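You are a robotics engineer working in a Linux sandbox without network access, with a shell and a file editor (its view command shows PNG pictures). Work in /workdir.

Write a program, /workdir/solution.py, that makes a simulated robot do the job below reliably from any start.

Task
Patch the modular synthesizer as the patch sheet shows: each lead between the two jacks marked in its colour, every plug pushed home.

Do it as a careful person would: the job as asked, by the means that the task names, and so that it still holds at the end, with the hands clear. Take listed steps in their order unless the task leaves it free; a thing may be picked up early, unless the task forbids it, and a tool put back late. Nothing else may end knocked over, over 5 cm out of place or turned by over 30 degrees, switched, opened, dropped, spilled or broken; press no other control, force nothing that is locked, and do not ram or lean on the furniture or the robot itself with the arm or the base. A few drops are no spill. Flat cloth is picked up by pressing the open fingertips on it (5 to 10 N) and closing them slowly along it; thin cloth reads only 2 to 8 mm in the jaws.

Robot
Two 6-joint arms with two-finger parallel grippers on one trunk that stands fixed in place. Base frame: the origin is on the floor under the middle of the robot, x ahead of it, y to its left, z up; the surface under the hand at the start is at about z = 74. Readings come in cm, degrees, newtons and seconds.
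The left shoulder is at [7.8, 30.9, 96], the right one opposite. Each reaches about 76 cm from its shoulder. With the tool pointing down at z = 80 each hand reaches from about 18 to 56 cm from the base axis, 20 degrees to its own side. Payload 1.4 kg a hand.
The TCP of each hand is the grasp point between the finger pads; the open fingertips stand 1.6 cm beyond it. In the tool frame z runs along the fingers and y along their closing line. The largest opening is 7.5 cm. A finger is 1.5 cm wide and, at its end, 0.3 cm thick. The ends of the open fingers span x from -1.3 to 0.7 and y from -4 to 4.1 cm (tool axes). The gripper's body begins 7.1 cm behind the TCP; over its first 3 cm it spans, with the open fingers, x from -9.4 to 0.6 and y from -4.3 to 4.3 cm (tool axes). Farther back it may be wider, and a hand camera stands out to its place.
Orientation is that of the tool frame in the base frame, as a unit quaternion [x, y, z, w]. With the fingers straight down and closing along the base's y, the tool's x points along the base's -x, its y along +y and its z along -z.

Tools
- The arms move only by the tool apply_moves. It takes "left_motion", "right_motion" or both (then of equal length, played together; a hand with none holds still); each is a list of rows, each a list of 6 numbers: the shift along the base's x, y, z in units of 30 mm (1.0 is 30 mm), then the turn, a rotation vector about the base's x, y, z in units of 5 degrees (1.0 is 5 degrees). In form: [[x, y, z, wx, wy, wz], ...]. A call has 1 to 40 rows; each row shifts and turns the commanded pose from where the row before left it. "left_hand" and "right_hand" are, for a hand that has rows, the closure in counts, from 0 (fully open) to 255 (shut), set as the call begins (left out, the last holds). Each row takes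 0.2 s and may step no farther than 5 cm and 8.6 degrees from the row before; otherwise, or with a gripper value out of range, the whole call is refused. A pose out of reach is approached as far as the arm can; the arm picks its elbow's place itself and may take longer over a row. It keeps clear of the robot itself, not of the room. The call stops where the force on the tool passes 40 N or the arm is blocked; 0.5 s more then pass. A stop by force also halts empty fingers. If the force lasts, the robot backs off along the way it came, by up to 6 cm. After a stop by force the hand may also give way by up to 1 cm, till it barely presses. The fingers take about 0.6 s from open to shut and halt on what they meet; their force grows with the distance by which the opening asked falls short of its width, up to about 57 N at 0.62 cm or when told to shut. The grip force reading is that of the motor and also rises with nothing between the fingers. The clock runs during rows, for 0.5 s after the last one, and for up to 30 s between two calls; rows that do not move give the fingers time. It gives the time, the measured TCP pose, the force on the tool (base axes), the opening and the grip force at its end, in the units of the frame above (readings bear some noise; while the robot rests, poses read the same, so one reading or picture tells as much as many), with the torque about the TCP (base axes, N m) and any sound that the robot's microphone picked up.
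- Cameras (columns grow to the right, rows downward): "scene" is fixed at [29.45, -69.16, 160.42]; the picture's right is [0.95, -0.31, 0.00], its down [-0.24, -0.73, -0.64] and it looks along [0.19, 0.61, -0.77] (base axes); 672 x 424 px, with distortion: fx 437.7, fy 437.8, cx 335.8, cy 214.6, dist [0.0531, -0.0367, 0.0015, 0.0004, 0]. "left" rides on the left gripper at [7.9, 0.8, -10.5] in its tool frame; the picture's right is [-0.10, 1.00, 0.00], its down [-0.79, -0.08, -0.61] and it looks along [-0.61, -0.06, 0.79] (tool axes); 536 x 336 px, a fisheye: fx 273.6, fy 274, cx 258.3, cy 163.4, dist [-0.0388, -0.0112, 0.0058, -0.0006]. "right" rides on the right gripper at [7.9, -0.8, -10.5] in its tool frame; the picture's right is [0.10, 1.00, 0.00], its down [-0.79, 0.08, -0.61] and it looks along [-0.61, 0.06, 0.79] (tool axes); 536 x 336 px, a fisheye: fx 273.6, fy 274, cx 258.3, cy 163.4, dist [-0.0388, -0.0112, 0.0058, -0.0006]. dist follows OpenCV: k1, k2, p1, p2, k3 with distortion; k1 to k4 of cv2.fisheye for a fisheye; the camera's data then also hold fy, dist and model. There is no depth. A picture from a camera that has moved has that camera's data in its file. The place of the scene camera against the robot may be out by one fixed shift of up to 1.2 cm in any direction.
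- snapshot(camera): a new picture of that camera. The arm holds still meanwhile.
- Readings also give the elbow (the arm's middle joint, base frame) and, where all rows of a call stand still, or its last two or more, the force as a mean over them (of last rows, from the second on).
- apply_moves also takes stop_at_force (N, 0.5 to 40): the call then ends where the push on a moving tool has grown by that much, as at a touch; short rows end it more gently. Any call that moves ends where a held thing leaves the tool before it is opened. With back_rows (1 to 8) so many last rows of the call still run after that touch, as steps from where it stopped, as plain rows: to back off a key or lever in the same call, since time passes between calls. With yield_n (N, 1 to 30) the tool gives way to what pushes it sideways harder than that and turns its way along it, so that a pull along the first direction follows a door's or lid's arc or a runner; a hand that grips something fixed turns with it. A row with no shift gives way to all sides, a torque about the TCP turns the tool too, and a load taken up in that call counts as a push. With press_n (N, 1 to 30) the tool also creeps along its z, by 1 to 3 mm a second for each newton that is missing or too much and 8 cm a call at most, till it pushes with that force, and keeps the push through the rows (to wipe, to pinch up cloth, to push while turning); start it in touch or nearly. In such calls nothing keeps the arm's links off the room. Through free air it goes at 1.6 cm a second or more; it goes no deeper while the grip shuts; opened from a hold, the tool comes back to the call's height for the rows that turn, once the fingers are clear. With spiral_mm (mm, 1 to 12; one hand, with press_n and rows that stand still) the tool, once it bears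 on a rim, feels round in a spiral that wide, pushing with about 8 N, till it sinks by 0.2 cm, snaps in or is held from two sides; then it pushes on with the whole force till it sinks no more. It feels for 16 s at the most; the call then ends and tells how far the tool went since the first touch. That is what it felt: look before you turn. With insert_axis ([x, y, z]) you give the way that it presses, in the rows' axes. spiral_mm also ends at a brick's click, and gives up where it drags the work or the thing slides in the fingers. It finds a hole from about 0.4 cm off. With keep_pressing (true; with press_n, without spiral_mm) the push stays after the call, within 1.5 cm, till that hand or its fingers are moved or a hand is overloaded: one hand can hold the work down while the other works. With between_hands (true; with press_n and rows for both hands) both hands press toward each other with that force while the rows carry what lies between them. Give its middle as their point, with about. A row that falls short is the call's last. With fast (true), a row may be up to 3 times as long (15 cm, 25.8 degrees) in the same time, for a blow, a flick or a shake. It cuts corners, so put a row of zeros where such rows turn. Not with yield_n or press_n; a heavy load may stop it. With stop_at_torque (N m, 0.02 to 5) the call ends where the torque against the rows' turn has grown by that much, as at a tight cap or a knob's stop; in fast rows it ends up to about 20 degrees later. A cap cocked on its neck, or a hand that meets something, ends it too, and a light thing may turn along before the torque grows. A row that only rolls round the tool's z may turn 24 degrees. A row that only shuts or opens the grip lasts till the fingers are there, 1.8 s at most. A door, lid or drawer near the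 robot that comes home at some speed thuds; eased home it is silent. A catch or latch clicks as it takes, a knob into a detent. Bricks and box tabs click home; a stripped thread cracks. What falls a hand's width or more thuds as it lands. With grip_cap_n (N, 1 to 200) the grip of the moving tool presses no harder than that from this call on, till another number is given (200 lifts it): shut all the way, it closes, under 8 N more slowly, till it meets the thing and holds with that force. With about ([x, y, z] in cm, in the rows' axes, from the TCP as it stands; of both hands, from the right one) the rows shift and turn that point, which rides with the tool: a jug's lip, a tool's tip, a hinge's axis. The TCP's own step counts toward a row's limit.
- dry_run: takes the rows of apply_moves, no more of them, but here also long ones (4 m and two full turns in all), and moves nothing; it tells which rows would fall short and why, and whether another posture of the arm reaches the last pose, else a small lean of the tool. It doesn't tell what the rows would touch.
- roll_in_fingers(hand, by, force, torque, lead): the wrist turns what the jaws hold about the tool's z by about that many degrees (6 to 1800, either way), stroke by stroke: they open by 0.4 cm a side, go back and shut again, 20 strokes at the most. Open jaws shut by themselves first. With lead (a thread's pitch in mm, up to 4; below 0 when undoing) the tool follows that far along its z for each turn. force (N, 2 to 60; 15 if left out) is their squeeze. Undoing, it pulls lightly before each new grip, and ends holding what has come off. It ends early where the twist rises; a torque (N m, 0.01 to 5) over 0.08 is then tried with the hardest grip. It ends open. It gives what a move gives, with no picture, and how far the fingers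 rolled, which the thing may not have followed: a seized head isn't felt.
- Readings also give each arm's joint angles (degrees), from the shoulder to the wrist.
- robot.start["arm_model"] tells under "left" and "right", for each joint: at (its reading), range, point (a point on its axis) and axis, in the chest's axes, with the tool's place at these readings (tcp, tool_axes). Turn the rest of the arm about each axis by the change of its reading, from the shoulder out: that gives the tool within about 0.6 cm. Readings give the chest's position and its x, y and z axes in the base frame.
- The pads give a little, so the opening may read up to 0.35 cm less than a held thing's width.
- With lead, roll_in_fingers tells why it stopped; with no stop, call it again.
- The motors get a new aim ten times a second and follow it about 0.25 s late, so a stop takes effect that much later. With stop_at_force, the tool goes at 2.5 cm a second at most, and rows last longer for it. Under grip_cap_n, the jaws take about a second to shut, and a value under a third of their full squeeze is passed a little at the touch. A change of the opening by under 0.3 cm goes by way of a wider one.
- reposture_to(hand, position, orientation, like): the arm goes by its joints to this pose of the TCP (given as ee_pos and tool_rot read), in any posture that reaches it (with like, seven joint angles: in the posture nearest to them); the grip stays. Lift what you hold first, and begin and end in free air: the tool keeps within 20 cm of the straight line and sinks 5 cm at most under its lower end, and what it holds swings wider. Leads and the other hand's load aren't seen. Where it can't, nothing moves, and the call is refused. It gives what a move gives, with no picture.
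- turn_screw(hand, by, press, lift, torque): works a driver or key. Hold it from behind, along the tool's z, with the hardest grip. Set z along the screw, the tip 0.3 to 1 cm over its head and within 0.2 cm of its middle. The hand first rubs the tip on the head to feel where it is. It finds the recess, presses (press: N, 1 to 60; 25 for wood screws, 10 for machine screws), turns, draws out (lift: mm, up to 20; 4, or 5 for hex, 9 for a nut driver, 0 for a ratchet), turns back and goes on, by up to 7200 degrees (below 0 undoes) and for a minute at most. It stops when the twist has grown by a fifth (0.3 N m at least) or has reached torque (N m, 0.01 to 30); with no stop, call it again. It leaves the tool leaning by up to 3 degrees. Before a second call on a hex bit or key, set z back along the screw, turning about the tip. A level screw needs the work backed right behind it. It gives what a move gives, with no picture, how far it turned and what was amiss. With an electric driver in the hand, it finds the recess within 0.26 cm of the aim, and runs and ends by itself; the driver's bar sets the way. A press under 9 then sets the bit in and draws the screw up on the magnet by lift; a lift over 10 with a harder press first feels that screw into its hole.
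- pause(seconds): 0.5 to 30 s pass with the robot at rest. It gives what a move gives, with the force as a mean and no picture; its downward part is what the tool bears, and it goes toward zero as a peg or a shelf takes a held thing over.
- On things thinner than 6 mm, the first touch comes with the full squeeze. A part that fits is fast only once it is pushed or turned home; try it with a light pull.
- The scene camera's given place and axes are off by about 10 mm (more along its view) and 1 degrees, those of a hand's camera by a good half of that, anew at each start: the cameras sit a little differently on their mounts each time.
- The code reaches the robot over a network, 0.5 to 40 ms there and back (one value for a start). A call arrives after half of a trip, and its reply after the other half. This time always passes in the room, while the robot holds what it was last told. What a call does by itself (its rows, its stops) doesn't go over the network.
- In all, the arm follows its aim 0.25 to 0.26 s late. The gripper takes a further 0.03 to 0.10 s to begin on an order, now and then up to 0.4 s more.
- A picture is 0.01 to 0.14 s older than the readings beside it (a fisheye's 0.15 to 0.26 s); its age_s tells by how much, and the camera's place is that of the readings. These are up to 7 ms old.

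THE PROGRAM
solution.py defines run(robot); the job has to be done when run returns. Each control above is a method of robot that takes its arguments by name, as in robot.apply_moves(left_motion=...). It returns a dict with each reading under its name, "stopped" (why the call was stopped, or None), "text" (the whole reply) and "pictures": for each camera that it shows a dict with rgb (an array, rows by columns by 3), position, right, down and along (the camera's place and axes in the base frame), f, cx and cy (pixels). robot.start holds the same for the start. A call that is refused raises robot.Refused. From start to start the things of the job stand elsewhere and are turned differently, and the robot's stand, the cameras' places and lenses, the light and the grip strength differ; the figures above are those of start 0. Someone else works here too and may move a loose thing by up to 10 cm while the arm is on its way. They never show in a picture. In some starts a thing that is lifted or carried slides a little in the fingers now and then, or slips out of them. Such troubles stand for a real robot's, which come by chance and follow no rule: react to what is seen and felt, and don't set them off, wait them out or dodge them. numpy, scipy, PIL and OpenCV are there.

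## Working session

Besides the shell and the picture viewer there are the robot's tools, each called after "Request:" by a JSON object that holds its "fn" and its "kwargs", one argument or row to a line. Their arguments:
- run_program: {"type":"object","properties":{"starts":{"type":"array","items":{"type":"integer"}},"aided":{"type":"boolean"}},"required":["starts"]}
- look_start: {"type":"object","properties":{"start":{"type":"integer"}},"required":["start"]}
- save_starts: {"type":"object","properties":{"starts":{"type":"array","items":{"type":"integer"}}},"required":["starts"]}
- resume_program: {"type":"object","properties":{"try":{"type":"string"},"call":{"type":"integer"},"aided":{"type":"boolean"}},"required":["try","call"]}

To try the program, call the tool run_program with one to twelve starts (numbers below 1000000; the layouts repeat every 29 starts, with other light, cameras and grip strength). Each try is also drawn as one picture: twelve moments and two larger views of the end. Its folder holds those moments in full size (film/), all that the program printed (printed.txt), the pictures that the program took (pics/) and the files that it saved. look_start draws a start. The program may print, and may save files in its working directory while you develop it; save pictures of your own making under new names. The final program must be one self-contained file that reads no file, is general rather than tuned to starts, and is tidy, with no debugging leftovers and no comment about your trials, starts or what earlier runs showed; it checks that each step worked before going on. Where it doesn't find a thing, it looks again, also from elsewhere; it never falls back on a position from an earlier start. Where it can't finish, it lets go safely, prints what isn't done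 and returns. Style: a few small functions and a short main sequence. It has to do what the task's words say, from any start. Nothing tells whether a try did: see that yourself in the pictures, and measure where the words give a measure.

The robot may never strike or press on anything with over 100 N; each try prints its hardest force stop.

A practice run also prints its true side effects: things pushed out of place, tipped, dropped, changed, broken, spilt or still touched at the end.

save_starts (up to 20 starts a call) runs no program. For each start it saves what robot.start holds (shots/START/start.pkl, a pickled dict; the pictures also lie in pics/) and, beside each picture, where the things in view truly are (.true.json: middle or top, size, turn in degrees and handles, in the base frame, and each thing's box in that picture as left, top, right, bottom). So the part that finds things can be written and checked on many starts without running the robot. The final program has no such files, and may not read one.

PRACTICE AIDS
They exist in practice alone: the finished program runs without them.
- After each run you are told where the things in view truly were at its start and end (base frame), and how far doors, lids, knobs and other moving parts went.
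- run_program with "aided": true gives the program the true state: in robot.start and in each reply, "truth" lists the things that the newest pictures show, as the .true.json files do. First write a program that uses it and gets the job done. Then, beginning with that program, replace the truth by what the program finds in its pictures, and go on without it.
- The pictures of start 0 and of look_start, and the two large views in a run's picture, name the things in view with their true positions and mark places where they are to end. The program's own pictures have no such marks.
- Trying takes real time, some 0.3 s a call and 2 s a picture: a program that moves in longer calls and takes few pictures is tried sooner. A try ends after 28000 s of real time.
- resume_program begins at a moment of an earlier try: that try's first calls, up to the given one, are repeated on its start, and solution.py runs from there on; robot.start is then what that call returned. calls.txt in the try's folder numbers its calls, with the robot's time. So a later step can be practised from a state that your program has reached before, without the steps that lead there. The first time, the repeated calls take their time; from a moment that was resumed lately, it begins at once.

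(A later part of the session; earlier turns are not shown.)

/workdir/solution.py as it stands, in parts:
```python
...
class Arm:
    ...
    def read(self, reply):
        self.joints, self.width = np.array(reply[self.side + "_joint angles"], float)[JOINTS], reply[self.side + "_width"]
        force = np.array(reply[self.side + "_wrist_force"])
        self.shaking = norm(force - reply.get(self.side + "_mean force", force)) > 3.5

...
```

```bash
cd /workdir && sed -n 480,880p solution.py
```

```text
    """Fit a loose plug, whose lead may hold its rear up."""
    guesses = [plug @ shift(BARREL, 0, tilt / 50) @ turn(0, tilt, 0) @ shift(-BARREL, 0, 0) for tilt in (0, 8, 16)]
    fits = [fit_plug(view, colour, guess, doubt, reach) for guess in guesses]
    return max(fits, key=lambda fit: fit.closeness - 0.01 * abs(tilt_of(fit.pose)))


# ---------------------------------------------------------------- the arms

class Arm:
    """One arm, steered by its joints so that their friction can be allowed for.

    Its errors are an offset of each joint's reading and a shift of its base. The sight of the panel tells them.
    """

    def __init__(self, robot, side):
        self.robot, self.side, start = robot, side, robot.start
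        model, chest = start["arm_model"][side], frame(np.transpose(start["chest axes"]), start["chest position"])
        self.zero, self.limits, points, axes = (np.array(model[key], float)[JOINTS] for key in ("at", "range", "point", "axis"))
        self.points, self.axes = apply(chest, points), axes / norm(axes, axis=1, keepdims=True) @ chest[:3, :3].T
        self.home = chest @ frame(Rotation.from_matrix(np.transpose(model["tool_axes"])).as_matrix(), model["tcp"])
        self.limits[2, 0] = STRAIGHTEST_ELBOW
        self.outward = 1 if side == "left" else -1
        self.errors, self.doubt = np.zeros(9), spread(2, 1.5, 1.5, 2.5, 3.5, 2.5, 1.5, 1.5, 0.6)
        self.read(start)
        self.aim, self.drag, self.bias = self.joints, DRAG, np.zeros(6)
        self.snapped, self.stopped, self.picked_at = False, False, None
        self.pictures = [start["pictures"][side]]
        axes = Rotation.from_matrix(np.transpose([self.pictures[0][key] for key in ("right", "down", "along")]))
        self.mount = inv(self.pose) @ frame(axes.as_matrix(), self.pictures[0]["position"])

    @property
    def pose(self):
        return self.chain(self.joints, self.errors)[0]

    def read(self, reply):
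        self.joints, self.width = np.array(reply[self.side + "_joint angles"], float)[JOINTS], reply[self.side + "_width"]
        force = np.array(reply[self.side + "_wrist_force"])
        self.shaking = norm(force - reply.get(self.side + "_mean force", force)) > 3.5

    def chain(self, joints, errors=np.zeros(9)):
        """The tool's pose, and the joints' axes and a point on each, at these readings."""
        link, axes, points = shift(*errors[6:]), [], []
        for axis, point, angle in zip(self.axes, self.points, np.radians(joints + errors[:6] - self.zero)):
            axes.append(link[:3, :3] @ axis)
            points.append(apply(link, point))
            rotation = cv2.Rodrigues(axis * angle)[0]
            link = link @ frame(rotation, point - rotation @ point)
        return link @ self.home, np.array(axes), np.array(points)

    def correct(self, pose, doubt):
        """Learn the errors from where the tool is seen to be (a Kalman filter). False if that is not credible."""
        errors, prior = self.errors, self.doubt + spread(*[0.12] * 6, 0.02, 0.02, 0.02)
        for _ in range(3):
            miss, slope = linearise(lambda errors: difference(self.chain(self.joints, errors)[0], pose), errors)
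            miss = miss + slope @ (self.errors - errors)
            trust = inv(slope @ prior @ slope.T + doubt + spread(0.1, 0.1, 0.1, 0.3, 0.3, 0.3))
            errors = self.errors - prior @ slope.T @ trust @ miss
        if miss @ trust @ miss > 60:
            return False
        self.errors, self.doubt = errors, prior - prior @ slope.T @ trust @ slope @ prior
        return True

    def solve(self, pose, margin=1.5):
        """The joint readings that come nearest to a pose."""
        joints = np.array([heading(pose[:3, 3] - self.points[0]) * self.axes[0, 2], 30, 70, 40, 90, 0])
        for _ in range(30):
            tool, axes, points = self.chain(joints, self.errors)
            miss = np.r_[pose[:3, 3] - tool[:3, 3], 20 * np.radians(rotation_vector(pose @ inv(tool)))]
            if norm(miss) < 0.003:
                break
            jacobian = np.c_[np.cross(axes, tool[:3, 3] - points), 20 * axes].T
            step = np.degrees(np.linalg.solve(jacobian.T @ jacobian + np.eye(6), jacobian.T @ miss))
            joints = self.within(joints + step * min(1, 25 / np.abs(step).max()), margin)
        return joints

    def within(self, joints, margin=0.5):
        return np.clip(joints, self.limits[:, 0] + margin, self.limits[:, 1] - margin)

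    def reaches(self, *poses, margin=5):
        return all(norm(difference(self.chain(self.solve(pose, margin), self.errors)[0], pose)) < 0.05 for pose in poses)

    def rows(self, start, end, pace):
        """Rows that turn the joints evenly from one aim to another, by at most the pace (cm) each."""
        count = 1
        while True:
            poses = [self.chain(joints)[0] for joints in np.linspace(start, end, count + 1)]
            rows = np.array([np.r_[(after - before)[:3, 3] / 3, rotation_vector(after @ inv(before)) / 5]
                             for before, after in zip(poses, poses[1:])])
            excess = max(norm(rows[:, :3], axis=1).max(), norm(rows[:, 3:], axis=1).max()) * 3 / pace
            if excess <= 1:
                return rows.tolist()
            count = int(np.ceil(count * excess))

    def send(self, rows, aim, opening=None):
        """Play rows that end at an aim, and let the arm come to rest."""
        hand = {} if opening is None else {self.side + "_hand": int(np.clip(round(255 - opening * 34.2), 0, 255))}
        rows = rows + [[0] * 6] * 2
        for first in range(0, len(rows), 40):
            reply = self.robot.apply_moves(**{self.side + "_motion": rows[first:first + 40]}, **hand)
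            self.read(reply)
            self.snapped = (self.snapped or "snap" in reply["text"]) and "heard: pop" not in reply["text"]
            if reply["stopped"] or "out of reach" in reply["text"]:
                self.aim, self.stopped = self.joints, True
                raise Stopped(f"the {self.side} arm stopped short")
        self.aim = aim

    def aim_at(self, *aims, pace=1.5):
        aims = [self.aim, *map(self.within, aims)]
        self.send([row for start, end in zip(aims, aims[1:]) for row in self.rows(start, end, pace)], aims[-1])

    def renew_aim(self):
        """Give the aim outright, since a stop leaves it only roughly known. For free air."""
        pose, self.stopped = self.chain(self.aim)[0], False
        self.read(self.robot.reposture_to(hand=self.side, position=pose[:3, 3].tolist(),
                                          orientation=Rotation.from_matrix(pose[:3, :3]).as_quat().tolist()))

    def move(self, *poses, pace=3.5, opening=None, touch=None):
        """Go through the poses, aiming each joint beyond its goal by as much as it will trail.

        A move that may end in a touch goes its last leg at that pace. The others teach how much the joints trail.
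        """
        rows, aim, goal = [], self.aim, self.joints
        for pose in poses:
            start, goal = goal, self.solve(pose)
            way = np.sign(goal - start) * (np.abs(goal - start) > 0.06)
            lag = np.where(way == 0, aim - start, self.bias + way * self.drag)
            if np.abs(start + lag - aim).max() > 0.2:
                rows, aim = rows + self.rows(aim, self.within(start + lag), 4.5), self.within(start + lag)
            rows, aim = rows + self.rows(aim, self.within(goal + lag), pose is poses[-1] and touch or pace), self.within(goal + lag)
        self.send(rows, aim, opening)
        if not touch:
            surprise = np.clip(goal - self.joints, -0.5, 0.5) * (np.abs(goal - start) > 0.3) / max(pace - 1.5, 1)
            self.bias, self.drag = self.bias + 0.2 * surprise, self.drag + 0.1 * way * surprise

    def trim(self, point, line):
        """Bring a point of the tool onto the x axis of a frame by two wrist joints, which do not stick as the others do."""
        for _ in range(5):
            tool, axes, points = self.chain(self.joints, self.errors)
            miss = apply(inv(line) @ tool, point)[1:]
            if norm(miss) < 0.08:
                return
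            step = np.zeros(6)
            step[3:5] = -np.degrees(np.linalg.solve((np.cross(axes, apply(tool, point) - points)[3:5] @ line[:3, 1:3]).T, miss))
            slack = np.maximum(0.6 * self.drag - np.sign(step) * (self.aim - self.joints - self.bias), 0)
            self.aim_at(self.aim + (np.abs(step) > 0.1) * (np.clip(step, -3, 3) + np.sign(step) * slack))

    def spring(self, joints, point, force):
        """By how much the joints give when the tool bears a force at a point."""
        _, axes, points = self.chain(joints, self.errors)
        return np.degrees(np.cross(axes, (point - points) / 100) @ force / STIFFNESS)

    def press(self, pose, point, force):
        """Aim as far beyond a pose as makes a force at a point."""
        goal = self.solve(pose)
        self.aim_at(goal + self.bias + self.drag * np.clip(2 * (goal - self.joints), -1, 1) + self.spring(goal, point, force))

    def grip(self, opening):
        self.send([[0] * 6] * 2, self.aim, opening)

    def holds_plug(self, by_barrel=True):
        return (1.0 if by_barrel else 0.3) < self.width < 1.6

    def snapshot(self):
        for _ in range(3):
            if self.shaking:
                self.read(self.robot.pause(seconds=1))
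        return self.robot.snapshot(camera=self.side)["pictures"][self.side]


# ---------------------------------------------------------------- the bench

def hand_points(opening):
    """Points on the hull of the hand and its camera (tool axes)."""
    corners = [(0.7, 1.6), (-0.4, 1.6), (-1.8, 0), (-4, -2.2), (-6, -3.7), (-9.4, -4.5), (-9.4, -18), (0.7, -18), (0.7, -7), (0.7, 1.6)]
    x, z = np.vstack([np.linspace(start, end, 8) for start, end in zip(corners, corners[1:])]).T
    y = np.where(z < -4.4, 4.3, opening / 2 + np.interp(z, [-4, -2, 0, 1.6], [1.97, 1.1, 0.52, 0.3]))
    camera = list(product((7, 10), (-2.5, 2.5), (-13, -10)))
    return np.vstack([np.c_[x, side * y, z] for side in (-1, -0.5, 0, 0.5, 1)] + [camera])


class Bench:
    """The two arms and the synthesizer between them. Only one arm is over the table's middle at a time."""

    def __init__(self, robot):
        self.left, self.right = self.arms = Arm(robot, "left"), Arm(robot, "right")
        self.busy, self.failed, self.panel, self.level = self.right, None, None, None
        self.places, self.tried, self.plugged, self.home, self.troubles = {}, [], {}, [], 0

    def park(self, arm):
        arm.move(tool_at((25, 52 * arm.outward, 100), 5, 25 * arm.outward), pace=4.5)

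    def take(self, arm):
        if arm is not self.busy:
            self.park(self.busy)
        self.busy = arm
        return arm

    def set_panel(self, seen, tcp):
        """Fix where the panel stands, from how it looks from a hand whose place is read better than its tilt."""
        level = seen @ inv(board_at((0, 0, 0), PANEL_SLOPE, 0))
        turned = turn(0, 0, heading(level[:, 0]))
        x, y, _ = tcp - apply(turned @ inv(level), tcp)
        self.level = shift(x, y, 0) @ turned
        self.panel = self.level @ board_at((0, 0, PANEL_HEIGHT), PANEL_SLOPE, 0)

    def locate(self, arm, view, search):
        """Correct an arm and its view by the panel, if that is seen. The view's panel is where it then seems to be.

        The modules look much alike, so a search also tries the panel one module to either side.
        """
        count, seen, doubt = (0, None, None) if self.panel is None else PANEL.fit(view, self.panel, 3 if search else 1.5)
        enough = 18 - len(self.plugged) // 2 if search else 10
        if search and count < enough:
            count, seen, doubt = PANEL.search(view)
        if search:
            count, seen, doubt = PANEL.best_fit(view, [seen @ shift(x, 0, 0) for x in (0, -MODULE, MODULE)], 1)
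        view.panel = self.panel
        if count < enough:
            return False
        if self.panel is None:
            self.set_panel(seen, arm.pose[:3, 3])
        hand = inv(seen) @ arm.pose
        _, slope = linearise(lambda change: difference(inv(nudge(change)) @ hand, hand), np.zeros(6))
        if not arm.correct(self.panel @ hand, slope @ doubt @ slope.T):
            if not search or count < enough + 4:
                return False
            self.set_panel(seen, arm.pose[:3, 3])
        view.pose, view.panel = arm.pose @ arm.mount, arm.pose @ inv(hand)
        return True

    def look(self, arm, search=False):
        view = View(arm.snapshot(), arm.pose @ arm.mount)
        view.located = self.locate(arm, view, search)
        return view

    def look_at(self, ahead, aside):
        """Look down at a place on the table, given from the middle of the panel's lower row, with a hand that can."""
        for pitch, arm in product((10, 15, 20, 25, 30), (self.busy, *self.arms)):
            pose = tool_at(apply(self.level, (ahead - 23 * np.tan(np.radians(pitch + 18)), aside, 99)), pitch)
            if arm.reaches(pose):
                self.take(arm).move(pose, opening=7.5)
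                return self.look(arm, search=True)
        return None

    def clearance(self, tool, opening, plugs=True):
        """How far the hand is from the robot's own base plate, the case, its knobs and (if asked) the plugs in its panel."""
        points = apply(tool, hand_points(opening))
        (x, y, z), ahead = apply(inv(self.panel), points).T, apply(inv(self.level), points)[:, 0]
        boxes = [(points[:, 0] - PLATE_EDGE - 0.5, points[:, 2] - PLATE_TOP - 1),
                 (np.abs(x) - CASE_HALF_WIDTH, z - 0.3, -3 - ahead, ahead - 18),
                 (np.abs(x) - 16, z - 1.6, -z, np.abs(y - 11.9) - 1.3),
                 (np.abs(x) - 17, z - 5, -z, np.abs(y - 2.3) - 3.3)]
        return min(np.max(box, axis=0).min() for box in boxes[:3 + plugs])

    def off_loops(self, tool):
        """How far the hand's camera, which would hook them, is from the loops of the leads that are in at both ends."""
        ahead, aside, z = apply(inv(self.level) @ tool, (8.5, 0, -11.3))
        loops = [JACKS[jacks] for jacks in map(self.jacks_with, HUES) if len(jacks) == 2]
        return min((max(abs(aside + x.mean()) - np.ptp(x) / 2 - 2.7, z - 90 - y.max() / 2, ahead - 3, y.min() - LOOP - ahead)
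                    for x, y, _ in map(np.transpose, loops)), default=np.inf)

    def jacks_with(self, colour):
        return [jack for jack, plug in self.plugged.items() if plug == colour]

    def aside(self, pose):
        """How far to the left of the panel's middle something is."""
        return apply(inv(self.level), pose[:3, 3])[1]


def survey(bench, arm):
    """Find the camera's true place on a hand, and the panel from there."""
    middle = 12 if bench.panel is None else bench.panel[1, 3]
    for x, aside, pitch in ((28, 0, 10), (22, 14, 5), (33, 4, 15), (20, 6, 5), (30, 26, 10), (26, 36, 10)):
        y = arm.outward * (max(arm.outward * middle, -2) + aside)
        bench.take(arm).move(tool_at((x, y, 99), pitch), opening=7.5)
        arm.pictures.append(arm.snapshot())
        mount = fit_mount(arm.pictures, arm.mount)
        if mount is not None:
            arm.mount = mount
            if bench.locate(arm, View(arm.pictures[-1], arm.pose @ mount), search=True):
                return
    raise Hopeless(f"the {arm.side} hand does not find the panel")


def read_patch(bench):
    """Read the sheet that stands behind the synthesizer."""
    arm = bench.take(bench.left)
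    for ahead, aside, pitch in ((7, 3, 48), (5, 10, 52), (10, 14, 55), (8, -6, 55), (3, 20, 42), (12, 6, 42)):
        pose = tool_at(apply(bench.level, (ahead, aside, 107)), pitch)
        if arm.reaches(pose):
            arm.move(pose)
            patch = read_sheet(View(arm.snapshot(), arm.pose @ arm.mount))
            if patch:
                return patch
    raise Hopeless("the patch sheet cannot be read")


def find_leads(bench):
    """Note where the plugs of each colour lie on the mats beside the synthesizer."""
    views = [bench.look_at(9, 32 * side) for side in (-1, 1)]
    for colour in HUES:
        spots = [spot for view in views if view for spot in spot_plugs(view, colour, bench.panel) if spot[0] > SURE]
        if spots:
            bench.places[colour] = pair_of(bench, spots)


def pair_of(bench, spots):
    """The best of some spotted plugs, with any beside it. The inner one comes first."""
    _, best = max(spots, key=lambda spot: spot[0])
    return sorted((plug for _, plug in spots if distance(plug, best) < 6), key=lambda plug: abs(bench.aside(plug)))


# ---------------------------------------------------------------- fetching a plug

def grasp_pose(pitch):
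    """The tool on a lying plug, with the fingertips just on the ground beside it."""
    reach = 1.6 * np.cos(np.radians(pitch)) + 0.7 * np.sin(np.radians(abs(pitch)))
    return tool_at(((34 - pitch) / 40, 0, reach - RADIUS - 0.1), pitch)


PICK_PITCH, WIDE, LOOSE, CAGE = 48, 3.2, 2.4, 1.8
CARRY_GRASP, PUSH_GRASP = shift(0.95, 0, 0.2) @ grasp_pose(PICK_PITCH), shift(0.9, 0, 0.1) @ grasp_pose(66)


def approach(pitch, roll, yaw=0, along=0, back=0):
    """The poses by which the hand comes down on a lying plug (plug axes): two to look from, and two to land by.

    A hand that takes the plug askew swings round from even more askew.
    """
    grasp, swing = shift(0, 0, abs(roll) / 60) @ grasp_pose(pitch), 30 * np.sin(np.radians(yaw))
    poses = tool_at((-pitch / 8, 0, 10), 0.63 * pitch), tool_at((-back, 0, 5.5), 0.83 * pitch), shift(0, 0, 1.8) @ grasp, grasp
    return [shift(along + 1.25, 0, 0) @ turn(roll, 0, 0) @ turn(0, 0, yaw + more * swing) @ shift(-1, 0, 0) @ pose
            for pose, more in zip(poses, (2, 1, 0, 0))]


def socket(panel, jack, roll):
    """The frame at the mouth of a jack, its x pointing in."""
    return panel @ shift(*JACKS[jack]) @ turn(0, 0, 90) @ turn(0, 90, 0) @ turn(roll, 0, 0)


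def seated(mouth, depth, lean=0):
    """The pose of a plug whose tip is so deep in a jack."""
    return mouth @ shift(depth, 0, 0) @ turn(0, -lean, 0) @ shift(-TIP, 0, 0)


def find_plug(bench, colour):
    """Look for a loose plug of a colour, first where its lead lay. Gives the view and the plug's pose."""
    places, found = bench.places.get(colour, []), []
    side = np.sign(bench.aside(places[0])) if places else 1
    for ahead, aside in ((9, 32), (0, 24), (-6, 0), (8, 46), (-10, 20), (0, -26), (12, -36)):
        view = bench.look_at(ahead, aside * side)
        spots = [(score, plug) for score, plug in (spot_plugs(view, colour, bench.panel) if view else [])
                 if score > LIKELY and sum(distance(plug, place) < 2.5 for place in bench.tried) < 3]
        if any(score > SURE for score, _ in spots):
            found = [(1, view, pair_of(bench, [spot for spot in spots if spot[0] > SURE])[0])]
            break
        found += [(score, view, plug) for score, plug in spots]
    if not found:
        raise Lost(f"no loose {colour} plug is to be seen")
    _, view, plug = max(found, key=lambda spot: spot[0])
    bench.tried.append(plug)
    return view, plug


def can_pick(bench, arm, plug, poses, opening, margin):
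    """Whether an arm can go through an approach with a margin. A margin below zero lets it pass among the loops."""
    tools = [plug @ pose for pose in poses]
    return (all(bench.clearance(tool, opening) > margin and (margin < 0 or bench.off_loops(tool) > margin) for tool in tools)
            and arm.reaches(tools[-1]) and arm.reaches(*tools[:2], margin=2))


def roll_at(bench, arm, jack):
    """The roll about a jack's axis with which an arm can put a plug in, leaning it a little; None if there is none."""
    for roll, lean in sorted(product(range(0, -61 * arm.outward, -5 * arm.outward), (-2, 1, 4)), key=lambda pair: abs(pair[0]) + 5 * pair[1]):
        mouth = socket(bench.panel, jack, roll)
        if arm.reaches(*(seated(mouth, depth, lean) @ CARRY_GRASP for depth in (-1, 1)), seated(mouth, HOME) @ PUSH_GRASP):
            return roll
    return None


def plan(bench, plug, routes, margin=0.3, yaws=np.arange(-30, 31, 7.5)):
    """The route (arm, jack, roll) that suits a plug as it lies, and the approach and opening to pick it up with; or None."""
    ways, options = sorted((2 * abs(roll) + abs(yaw), roll, yaw) for roll in range(-10, 11, 5) for yaw in yaws), []
    for arm in {arm for arm, _, _ in routes}:
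        back = 2 * ramp(norm(plug[:2, 3] - arm.points[0, :2]), 30, 40)
        for cost, roll, yaw in ways:
            way = approach(PICK_PITCH, roll, yaw, min(abs(yaw) / 50, 0.3), back), WIDE + abs(yaw) / 30
            if can_pick(bench, arm, plug, *way, margin):
                stretch = max(70 - arm.solve(plug @ way[0][-1])[2], 0)
                cost += 2 * stretch + 4 * (arm is not bench.busy) + 50 * (arm is bench.failed)
                options += [(cost + abs(route[2]) + 8 * distance(plug, socket(bench.panel, route[1], 0)), route, *way)
                            for route in routes if route[0] is arm]
                break
    return min(options, key=lambda option: option[0])[1:] if options else None


def free_side(view, plug):
    """1 or -1 if another lead lies against one flank of a plug, so that a finger has to come down between them; else 0."""
    leads, flank = np.max([view.tint(colour) for colour in HUES], axis=0), np.mgrid[0.3:2.4:0.3, 1.3:2:0.2, :1].reshape(3, -1).T
    left, right = (sample(leads, view.project(apply(plug, flank * (1, side, 1)))).mean() > 0.45 for side in (1, -1))
    return int(right) - int(left)
```

```bash
cd /workdir && sed -n 880,1272p solution.py
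```

```text
    return int(right) - int(left)


def pick(bench, arm, colour, plug, poses, opening):
    """Come down on a plug by sight and grasp it."""
    arm.move(shift(0, 0, 9) @ plug @ poses[0], plug @ poses[0], opening=opening)
    doubt = spread(0.3, 1, 0.4, 0.5, 3, 8)
    for reach, onward, touch in ((2, poses[1:2], None), (1, poses[2:], 0.5)):
        view = bench.look(arm)
        plug, doubt, share, _ = fit_lying(view, colour, plug, doubt + spread(0.1, 0.1, 0.1, 0.3, 0.5, 0.5), reach)
        if share < 0.55:
            raise Trouble(f"the {colour} plug is not where it was")
        landing = lying(plug) @ shift(0, free_side(view, plug) * min(opening / 2 - 0.8, 0.8), 0)
        arm.move(*(landing @ pose for pose in onward), pace=2, touch=touch)
    grasp_plug(arm, colour, lying(plug) @ poses[-1])


def grasp_plug(arm, colour, tool):
    """Narrow the fingers about a plug, settle them on the ground, and shut them."""
    for below in (0.3, 0.9, 1.4):
        arm.move(shift(0, 0, -below) @ tool, opening=CAGE, touch=0.5)
        if (arm.pose - tool)[2, 3] < 0.25:
            break
    arm.picked_at = arm.pose
    arm.grip(0)
    if not arm.holds_plug(by_barrel=False):
        raise Trouble(f"the fingers missed the {colour} plug")


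def lay_down(arm, tool):
    """Carry the held plug to a pose of the tool on the ground, and let it go between the fingers."""
    lifted = at_height(arm.pose, max(arm.pose[2, 3], tool[2, 3] + min(2 + distance(tool, arm.pose) / 2, 20)))
    arm.move(*straight(arm.pose, lifted, 3), at_height(tool, lifted[2, 3]), shift(0, 0, 1.5) @ tool, tool, pace=2, touch=0.5)
    arm.grip(CAGE)


def free_spots(bench, view, colour, plug):
    """Places on a plug's mat to lay it, best first: near, clear of other leads, new, and with its stiff lead little turned or stretched."""
    others = np.max([view.tint(other) for other in HUES if other != colour], axis=0)
    footprint = np.mgrid[-6:7:0.5, -2.5:2.6:0.5, :1].reshape(3, -1).T
    side, skew = bench.aside(bench.places.get(colour, [plug])[0]), heading((inv(bench.level) @ plug)[:, 0])
    places = [place for places in bench.places.values() for place in places if bench.aside(place) * side > 0]
    spots = [shift(*place[:3, 3]) @ frame(bench.level[:3, :3]) @ shift(-back, 0, 0) @ turn(0, 0, share * skew)
             for place, back, share in product(places, (1, 4, 8, 11), (1, 0.5, 0))]
    return sorted(spots, key=lambda spot: distance(spot, plug) + abs(difference(spot, plug)[5]) / 6
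                  + 3 * sum(max(distance(spot, socket(bench.panel, jack, 0)) - 28, 0) for jack in bench.jacks_with(colour))
                  + 200 * sample(others, view.project(apply(spot, footprint))).mean()
                  + 6 * sum(distance(spot, place) < 4 for place in bench.tried[:-1]))


def awkward_grasp(bench, plug, spot, arms):
    """The plainest way to take a plug from above and lay it on a spot: arm, approach, and the turn that it is laid with."""
    for margin, pitches in ((0.3, (20, 0, -15)), (-0.2, (-15, 0, 20))):
        for along, arm, yaw, roll, pitch in product((0, 1, 1.9, 4), arms, (0, 180), (0, 10, -10, 20, -20, 30, -30), pitches):
            poses = approach(pitch, roll, yaw, along)
            if can_pick(bench, arm, plug, poses, LOOSE, margin):
                for twist in (0, 35, -35, 70, -70):
                    if can_pick(bench, arm, spot @ turn(0, 0, twist), poses[-1:], LOOSE, 0.3):
                        return arm, poses, twist
    raise Trouble("no hand gets at a plug")


def lay_better(bench, view, colour, plug, routes):
    """Move an awkward plug to where it can be fetched. Gives its route if it is then in the hand.

    Its lead would pull it back, so the fingers stay about it while they turn to their new grasp.
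    """
    for spot in free_spots(bench, view, colour, plug):
        choice = plan(bench, spot, routes, margin=1.5, yaws=[0])
        if choice:
            break
    else:
        raise Trouble(f"there is no place to fetch the {colour} plug from")
    route, (*_, regrasp), _ = choice
    arm, poses, twist = awkward_grasp(bench, plug, spot, sorted(bench.arms, key=lambda arm: arm is not route[0]))
    pick(bench, bench.take(arm), colour, plug, poses, LOOSE)
    laid, by_barrel = spot @ turn(0, 0, twist) @ poses[-1], arm.holds_plug()
    lay_down(arm, laid)
    view = bench.look(arm)
    fits = [fit_plug(view, colour, spot @ turn(0, 0, skew), spread(1, 0.5, 0.1, 0.5, 1, 20), 1.5, arm) for skew in range(-32, 33, 8)]
    plug, _, share, _ = max(fits, key=lambda fit: fit.closeness)
    tool = spot @ shift(*apply(inv(spot) @ plug, (0.7, 0, 0))[:2] - (0.7, 0), 0) @ regrasp
    if share < 0.6 or not by_barrel or arm is not route[0] or abs(difference(tool, laid)[5]) > 30:
        arm.grip(WIDE)
        back_off(arm)
        return None
    arm.move(*straight(laid, tool, 4), pace=1, touch=1)
    grasp_plug(arm, colour, tool)
    return route


def fetch(bench, colour, routes):
    """Get a plug into a hand that can put it in a jack. Gives its route, or None if it has only been moved."""
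    view, plug = find_plug(bench, colour)
    choice = plan(bench, plug, routes)
    if choice is None:
        return lay_better(bench, view, colour, plug, routes)
    route, poses, opening = choice
    pick(bench, bench.take(route[0]), colour, plug, poses, opening)
    return route


def back_off(arm):
    """Draw a hand back into free air, and steady its aim there."""
    away = shift(-3.4, 0, 4.9) @ arm.pose
    arm.move(away, at_height(away, max(away[2, 3], 95)), pace=2, touch=2.5)
    arm.renew_aim()


# ---------------------------------------------------------------- plugging in

def fit_held(view, colour, arm, grasp):
    """Fit the held plug, given the grasp that it was last thought to have.

    It is seen almost end-on, so many guesses are tried. One that has ridden up between the fingers is likely to point down.
    """
    def merit(fit):
        seen = inv(fit.pose) @ arm.pose
        tilt = np.degrees(np.arcsin(seen[0, 2])) - PICK_PITCH - 20 * np.clip(0.95 - seen[2, 3], 0, 0.7)
        return fit.closeness - 0.03 * abs(max(tilt, -7)) - 0.09 * min((seen - grasp)[0, 3] ** 2, 2)

    guesses = [arm.pose @ inv(CARRY_GRASP) @ shift((CARRY_GRASP - grasp)[0, 3] + along, 0, 0) @ turn(0, tilt, 0)
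               for along, tilt in product((-0.9, 0, 0.9), (-26, -21, -16, -11, -7, -3, 0, 3, 6, 10, 14))]
    return max((fit_plug(view, colour, guess, spread(1, 0.08, 0.3, 0.5, 0.7, 1), 0.6, arm, pale=True) for guess in guesses), key=merit)


def watch_plug(bench, arm, colour, jack, roll, held=None):
    """See how the plug sits in the hand and where the jack's mouth is. What is hidden is taken to be as it last was."""
    if not arm.holds_plug():
        raise Trouble(f"the {colour} plug has slipped out")
    view = bench.look(arm)
    plug, _, share, _ = fit_held(view, colour, arm, CARRY_GRASP if held is None else inv(held))
    if held is None and (share < 0.5 or not view.located):
        raise Trouble(f"the {colour} plug and its jack are not in sight")
    return inv(arm.pose) @ plug if held is None or share > 0.6 else held, socket(view.panel, jack, roll)


def tip_in(mouth, arm, held):
    """Where the held plug's tip is in a jack: its depth, and how far off the axis it is either way."""
    return apply(inv(mouth) @ arm.pose @ held, (TIP, 0, 0))


def has_entered(tip, rim):
    """Whether a tip is in its jack, given how deep the rim seems to be."""
    return norm(tip[1:]) < 0.8 and tip[0] > max(rim + 0.5, 0.4) + 0.2 * ramp(norm(tip[1:]), 0.2, 0.4)


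def feel_for_hole(arm, mouth, held):
    """Lean the tip on the jack's rim and stir it, steering it toward the middle, until it sinks."""
    tip, lean = tip_in(mouth, arm, held), np.array([5.0, 0, 0])
    goal, sunk = arm.solve(shift(*mouth[:3, :3] @ ((tip[0] + 0.8, 0, 0) - tip)) @ arm.pose), tip[0] + 0.6
    for force in (2.5, 3.2, 4):
        lean += (0.5, *np.clip(-4 * tip[1:], -1.5, 1.5))
        stir = [lean + (0, force * np.cos(angle), force * np.sin(angle)) for angle in np.arange(8) * np.pi / 4] + [lean]
        arm.aim_at(*(goal + arm.bias + arm.spring(goal, mouth[:3, 3], mouth[:3, :3] @ push) for push in stir), pace=4)
        tip = tip_in(mouth, arm, held)
        if tip[0] > sunk:
            return


def poise(bench, arm, mouth, held, depth):
    """The tool that holds a plug so far from its jack, leaning it no more than the knobs and the arm's reach demand."""
    for lean in range(0, 15, 2):
        tool, deeper = (seated(mouth, depth + further, lean) @ inv(held) for further in (0, 2))
        if bench.clearance(deeper, LOOSE, False) > 0.6 and arm.reaches(tool, deeper, margin=3):
            return tool
    raise Trouble("the hand cannot bring a plug to its jack")


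def overhang(bench, jacks):
    """By how much the loop between two jacks reaches over the robot's plate."""
    span = JACKS[jacks[0]] - JACKS[jacks[1]]
    return PLATE_EDGE + LOOP - norm(span) ** 2 / 80 - apply(bench.panel, JACKS[jacks].mean(0))[0]


def carry(bench, colour, arm, jack, roll):
    """Lift the held plug straight off the ground and take it to its jack.

    It goes in front of the knobs, so low as to drag its lead little, unless its loop has to be lifted over the plate's edge.
    """
    if not arm.holds_plug():
        raise Trouble("a plug sits badly in the hand")
    tool, lifted = poise(bench, arm, socket(bench.panel, jack, roll), inv(CARRY_GRASP), -5), shift(0, 0, 6) @ arm.pose
    height, back, short = 98 if JACKS[jack, 1] else 92.5, np.clip(apply(inv(bench.level), lifted[:3, 3])[0] - 1, 0, 12), 2
    if any(overhang(bench, [first, jack]) > 0 for first in bench.jacks_with(colour)):
        height, back, short = 103, 0, -2
    start, end = shift(-back, 0, 0) @ at_height(lifted, height - 2) @ turn(0, 10, 0), shift(-short, 0, 0) @ at_height(tool, height)
    arm.move(*straight(arm.pose, lifted, 3), start, *straight(start, end, 3), tool, pace=2.5)


def insert(bench, colour, arm, jack, roll):
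    """Carry the plug over and guide its tip into the jack as far as it goes lightly. Gives the jack's mouth and the depth.

    A miss tells how deep the rim seems to be. The aim is then varied, most in the way that the plug may tilt in the fingers.
    """
    carry(bench, colour, arm, jack, roll)
    held, mouth = watch_plug(bench, arm, colour, jack, roll)
    rim = 0.12 + 0.6 * max(-inv(held)[0, 3], 0)
    for aside in (shift(0, y, z) for y, z in ((0, 0), (0, 0.3), (0, -0.3), (0, 0), (0, 0.65), (0.3, 0.15), (-0.3, 0.15))):
        arm.move(poise(bench, arm, mouth @ aside, held, min(rim, 0) - 0.55), pace=1.5)
        held, mouth = watch_plug(bench, arm, colour, jack, roll, held)
        arm.trim(apply(held, (TIP, 0, 0)), mouth @ aside)
        with suppress(Stopped):
            arm.move(shift(*(1.8 - tip_in(mouth, arm, held)[0]) * mouth[:3, 0]) @ arm.pose, touch=0.8)
        held, mouth = watch_plug(bench, arm, colour, jack, roll, held)
        if not arm.snapped and not has_entered(tip_in(mouth @ aside, arm, held), rim):
            rim = min(rim, tip_in(mouth, arm, held)[0])
            with suppress(Stopped):
                feel_for_hole(arm, mouth @ aside, held)
            held, mouth = watch_plug(bench, arm, colour, jack, roll, held)
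        tip = tip_in(mouth @ aside, arm, held)
        if arm.snapped or has_entered(tip, rim):
            return mouth, HOME if arm.snapped else np.clip(tip[0], 1.1, 2)
        arm.move(shift(*(-3 - tip[0]) * mouth[:3, 0]) @ arm.pose, touch=1.5)
        if arm.stopped:
            arm.renew_aim()
    raise Trouble(f"the {colour} plug does not find its jack")


def push(arm, colour, mouth, depth):
    """Take a plug that stands in its jack more from behind, so that the hand clears the knobs, and push it."""
    arm.move(seated(mouth, depth) @ PUSH_GRASP, pace=1.5)
    arm.grip(0)
    if not arm.holds_plug():
        raise Trouble(f"the {colour} plug did not stay in its jack")
    start, inward = arm.pose, mouth[:3, 0]
    for force in (12, 16, 20, 24, 27):
        gone, home = (arm.pose - start)[:3, 3] @ inward, arm.snapped
        arm.press(shift(*(gone + 0.6) * inward) @ start, mouth[:3, 3], force * inward)
        if home or arm.snapped and force >= 20:
            return


def release(arm):
    arm.aim_at(arm.joints, pace=3)
    arm.grip(LOOSE)


def reach_for(bench, arm, jack, roll):
    """Bring the open fingers just in front of a plug that stands in a jack. Gives the jack's mouth as seen from there."""
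    plug = seated(socket(bench.panel, jack, roll), 2)
    bench.take(arm).move(plug @ shift(-12, 0, 4) @ PUSH_GRASP, plug @ shift(-2, 0, 2.5) @ PUSH_GRASP, pace=2.5, opening=LOOSE)
    view = bench.look(arm)
    return socket(view.panel, jack, roll)


def withdraw(arm):
    """Draw the open fingers off a plug in the panel, and upward off its lead."""
    plug = arm.pose @ inv(PUSH_GRASP)
    arm.move(plug @ shift(-2, 0, 2) @ PUSH_GRASP, plug @ shift(-13, 0, 4) @ PUSH_GRASP, pace=2.5)
    if arm.stopped:
        arm.renew_aim()


def push_home(arm, colour, mouth, depth):
    """Push a plug, with a fresh grip each time, until it is heard to snap in."""
    for depth in (depth, 1.9, 1.9, 1.9):
        push(arm, colour, mouth, depth)
        release(arm)
        if arm.snapped:
            return
    raise Trouble(f"the {colour} plug does not snap home")


def raise_loop(bench, first, last):
    """If a lead's loop would hang onto the robot's plate, twist its last plug in the jack so that the loop stands up."""
    span, over = JACKS[first] - JACKS[last], overhang(bench, [first, last])
    if over < 0:
        return
    crowded = any(norm(JACKS[jack] - JACKS[last] - 2.9 * np.sign(span)) < 1 for jack in bench.plugged)
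    rolls = np.sign(span[0]) * (np.arange(-20, 21, 10) if crowded else np.arange(-10, 51, 10))
    options = [(arm, [roll for roll in rolls if arm.reaches(seated(socket(bench.panel, last, roll), HOME) @ PUSH_GRASP)])
               for arm in (bench.busy, *bench.arms)]
    arm, rolls = max(options, key=lambda option: len(option[1]))
    if len(rolls) < 3:
        raise Trouble("a loop cannot be raised off the robot's plate")
    twist = (55 if JACKS[last, 1] else 95) + 10 * over
    mouth = reach_for(bench, arm, last, rolls[0])
    stroke = [seated(mouth, HOME) @ turn(roll - rolls[0], 0, 0) @ PUSH_GRASP for roll in rolls]
    way_back = stroke[:1]
    while twist > 15:
        poses = stroke[:round(twist / 10) + 1]
        arm.move(*way_back, pace=1.5)
        arm.grip(0)
        arm.move(*poses[1:], touch=1.5)
        arm.press(poses[-1], mouth[:3, 3], 16 * mouth[:3, 0])
        release(arm)
        twist, way_back = twist - 10 * (len(poses) - 1), poses[::-1]
    withdraw(arm)


# ---------------------------------------------------------------- the job

def recover(bench):
    """After a step has failed, lay back any plug that is in the hand, and draw the hand away."""
    arm = bench.busy
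    if arm.holds_plug(by_barrel=False) and arm.picked_at is not None:
        with suppress(Trouble, arm.robot.Refused):
            back_off(arm)
            lay_down(arm, shift(0, 0, 0.3) @ arm.picked_at)
    arm.picked_at, opening = None, max(LOOSE, arm.width + 0.6)
    for _ in range(3):
        with suppress(Trouble, arm.robot.Refused):
            arm.grip(opening)
            back_off(arm)
            return


def plug_in(bench, colour, routes):
    """Get one end of a lead home: a loose plug while a jack is free, else one that stands in its jack."""
    free = [route for route in routes if route[1] not in bench.plugged]
    route = fetch(bench, colour, free) if free else min(routes, key=lambda route: abs(route[2]))
    if route is None:
        return
    arm, jack, _ = route
    arm.snapped = False
    mouth, depth = insert(bench, colour, *route) if free else (reach_for(bench, *route), 1.9)
    bench.plugged[jack], bench.tried, arm.picked_at = colour, [], None
    try:
        release(arm)
        push_home(arm, colour, mouth, depth)
    finally:
        if arm.snapped:
            bench.home.append(jack)
    withdraw(arm)


def patch_lead(bench, colour, jacks):
    """Plug in both ends of a lead. Whenever a step fails, begin again from what is seen."""
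    routes = [(arm, jack, roll_at(bench, arm, jack)) for arm in bench.arms for jack in jacks]
    bench.tried, bench.failed = [], None
    for _ in range(9):
        try:
            if bench.failed:
                check_plugs(bench)
            open_routes = [(arm, jack, roll) for arm, jack, roll in routes if roll is not None and jack not in bench.home]
            if not open_routes:
                if all(jack in bench.home for jack in jacks):
                    raise_loop(bench, *sorted(jacks, key=bench.home.index))
                return
            plug_in(bench, colour, open_routes)
            bench.failed = None
        except Lost as trouble:
            print(trouble)
            return
        except (Trouble, bench.busy.robot.Refused) as trouble:
            print(trouble)
            bench.failed, bench.troubles = bench.busy, bench.troubles + 1
            if bench.troubles > 20:
                raise Hopeless("too many steps have failed") from trouble
            recover(bench)


def check_plugs(bench):
    """Look over the panel, and forget any plug that is no longer in its jack."""
    views = [view for view in (bench.look_at(7, aside) for aside in (7, -7)) if view]
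    if not any(view.located for view in views):
        survey(bench, bench.busy)
        return
    for jack, colour in list(bench.plugged.items()):
        scores = [centre_plug(view, view.tint(colour, slack=4), seated(socket(view.panel, jack, 0), HOME), 0.3)[1] for view in views]
        if max(scores) < 0.2:
            del bench.plugged[jack]
            bench.home = [other for other in bench.home if other != jack]


def unfinished(bench, patch):
    """The leads that are not home at both ends. Those for the lower row come first, and then those that lie nearest."""
    inner = {colour: abs(bench.aside(places[0])) for colour, places in bench.places.items()}
    return sorted((colour for colour, jacks in patch.items() if set(jacks) - set(bench.home)),
                  key=lambda colour: (JACKS[patch[colour], 1].min(), inner.get(colour, 99)))


def run(robot):
    bench, patch = Bench(robot), {}
    try:
        survey(bench, bench.left)
        patch = read_patch(bench)
        survey(bench, bench.right)
        find_leads(bench)
        for _ in range(3):
            for colour in unfinished(bench, patch):
                patch_lead(bench, colour, patch[colour])
            check_plugs(bench)
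            if not unfinished(bench, patch):
                break
    except (Hopeless, Trouble, robot.Refused) as trouble:
        print(trouble)
        recover(bench)
    with suppress(Trouble, robot.Refused):
        bench.park(bench.busy)
    left_over = unfinished(bench, patch) if patch else ["all"]
    print(f"Not patched: {', '.join(left_over)}" if left_over else "Every lead is patched and home.")
```

```bash
cd /workdir && cat build.py && cat src/dbg.py && python3 - <<'E'
import ast,re
s=open('solution.py').read()
t=ast.parse(s)
names=set()
for n in ast.walk(t):
    if isinstance(n,(ast.FunctionDef,ast.ClassDef)): names.add(n.name)
    if isinstance(n,ast.Name) and isinstance(n.ctx,ast.Store): names.add(n.id)
    if isinstance(n,ast.Attribute) and isinstance(n.ctx,ast.Store): names.add(n.attr)
    if isinstance(n,ast.alias): names.add(n.asname or n.name)
for n in sorted(names):
    if len(re.findall(r'\b'+n+r'\b',s))<2: print('once:',n)
# unused locals / args
for f in ast.walk(t):
    if isinstance(f,ast.FunctionDef):
        st={x.id for x in ast.walk(f) if isinstance(x,ast.Name) and isinstance(x.ctx,ast.Store)}|{a.arg for a in f.args.args}
        ld={x.id for x in ast.walk(f) if isinstance(x,ast.Name) and isinstance(x.ctx,ast.Load)}
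        u=st-ld-{'_','self'}
        if u: print(f.name,u)
print(max(len(l) for l in s.splitlines()))
E
grep -n "DBG" src/*.py | wc -l
```

```text
"""build.py [dev|final|extra.py] [run_dir call]"""
import glob,sys
src=''.join(open(f).read() for f in sorted(glob.glob('/workdir/src/[0-9]*.py')))
mode=sys.argv[1] if len(sys.argv)>1 else 'dev'
dbg=open('/workdir/src/dbg.py').read()
open('/workdir/core.py','w').write(src+dbg)
if len(sys.argv)>2: dbg=dbg.replace("REPLAY = eval(_os.environ.get('REPLAY', 'None'))","REPLAY = ('/workdir/%s', %s)"%(sys.argv[2],sys.argv[3]))
if mode=='final': open('/workdir/solution.py','w').write(''.join(l for l in src.splitlines(True) if not l.rstrip().endswith('#DBG')).rstrip()+'\n')
elif mode=='dev': open('/workdir/solution.py','w').write(src+dbg)
else: open('/workdir/solution.py','w').write(src+open(mode).read()+dbg)


# ---- development logging and replay
import pickle as _pk, time as _tm, glob as _gl, os as _os, traceback as _tb
_LOG = []; _OUT = [None]; _N = [0]; _REC = []; _WAY = {}
REPLAY = eval(_os.environ.get('REPLAY', 'None'))
def dbg(*a, **keep):
    f = lambda x: np.array2string(np.asarray(x), precision=2, suppress_small=True, max_line_width=200) if isinstance(x, np.ndarray) else ('%.2f' % x if isinstance(x, (float, np.floating)) else str(x))
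    print('[%d]' % _N[0], *map(f, a), file=_OUT[0], flush=True)
    if keep:
        _LOG.append((a[0], _N[0], {k: (dict(pose=v.pose, call=v.pic.get('call', 0), cam=v.pic.get('cam')) if isinstance(v, View) else v) for k, v in keep.items()}))
_vi = View.__init__
def _vinit(self, picture, *a, **k):
    _vi(self, picture, *a, **k); self.pic = picture
View.__init__ = _vinit
def _slim(r):
    return {**r, 'pictures': {c: {**p, 'rgb': cv2.imencode('.png', np.asarray(p['rgb'], np.uint8))[1]} for c, p in r['pictures'].items()}}
def _full(r):
    return {**r, 'pictures': {c: {**p, 'rgb': cv2.imdecode(p['rgb'], 1)} for c, p in r['pictures'].items()}}
def load_run(d):
    return _pk.load(open(d + '/log.pkl', 'rb')), _pk.load(open(d + '/rec.pkl', 'rb'))
def view_of(rec, v):
    return View(_full(rec[v['call']][2])['pictures'][v['cam']], v['pose'])
class EndOfReplay(BaseException): pass
class _Rec:
    def __init__(s, r):
        s._r = r; s._old = _pk.load(open(REPLAY[0] + '/rec.pkl', 'rb'))[:REPLAY[1] + 1] if REPLAY else []
        s.start = _full(s._old[0][2]) if REPLAY else r.start; s.Refused = r.Refused if r else ValueError
        for c, p in s.start['pictures'].items(): p.update(call=0, cam=c)
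        _REC.append(('start', {}, _slim(s.start))); s._warned = False
    def __getattr__(s, k):
        def call(**kw):
            _N[0] += 1
            if _N[0] < len(s._old):
                ok, okw, r = s._old[_N[0]]; r = _full(r)
                same = ok == k and okw.keys() == kw.keys() and all(np.shape(okw[x]) == np.shape(kw[x]) and (okw[x] == kw[x] or np.allclose(okw[x], kw[x], atol=.02)) for x in kw)
                if not same and not s._warned: dbg('  !! REPLAY DIVERGES', k, ok); s._warned = True
                if ok != k: raise EndOfReplay()
            elif s._r is None: raise EndOfReplay()
            else: r = getattr(s._r, k)(**kw)
            for c, p in r['pictures'].items(): p.update(call=_N[0], cam=c)
            _REC.append((k, kw, _slim(r)))
            extra = [l for l in r['text'].split('\n') if not l.startswith(('left_', 'right_', 'clock', 'chest', 'left joints', 'right joints', 'taken', 'stops so far'))]
            if extra or r.get('stopped'): dbg('  !!', k, r.get('stopped'), extra)
            if r.get('truth'): _LOG.append(('truth', _N[0], r['truth']))
            return r
        return call
if 'run' in globals():
    _run = run
    def run(robot):
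        _OUT[0] = open('dbg.txt', 'w'); t = _tm.time()
        try: _run(_Rec(robot))
        finally:
            print('real time %.0f s, cpu %.0f s' % (_tm.time() - t, _tm.process_time())); _pk.dump(_LOG, open('log.pkl', 'wb')); _pk.dump(_REC, open('rec.pkl', 'wb'))
once: run
142
34
```

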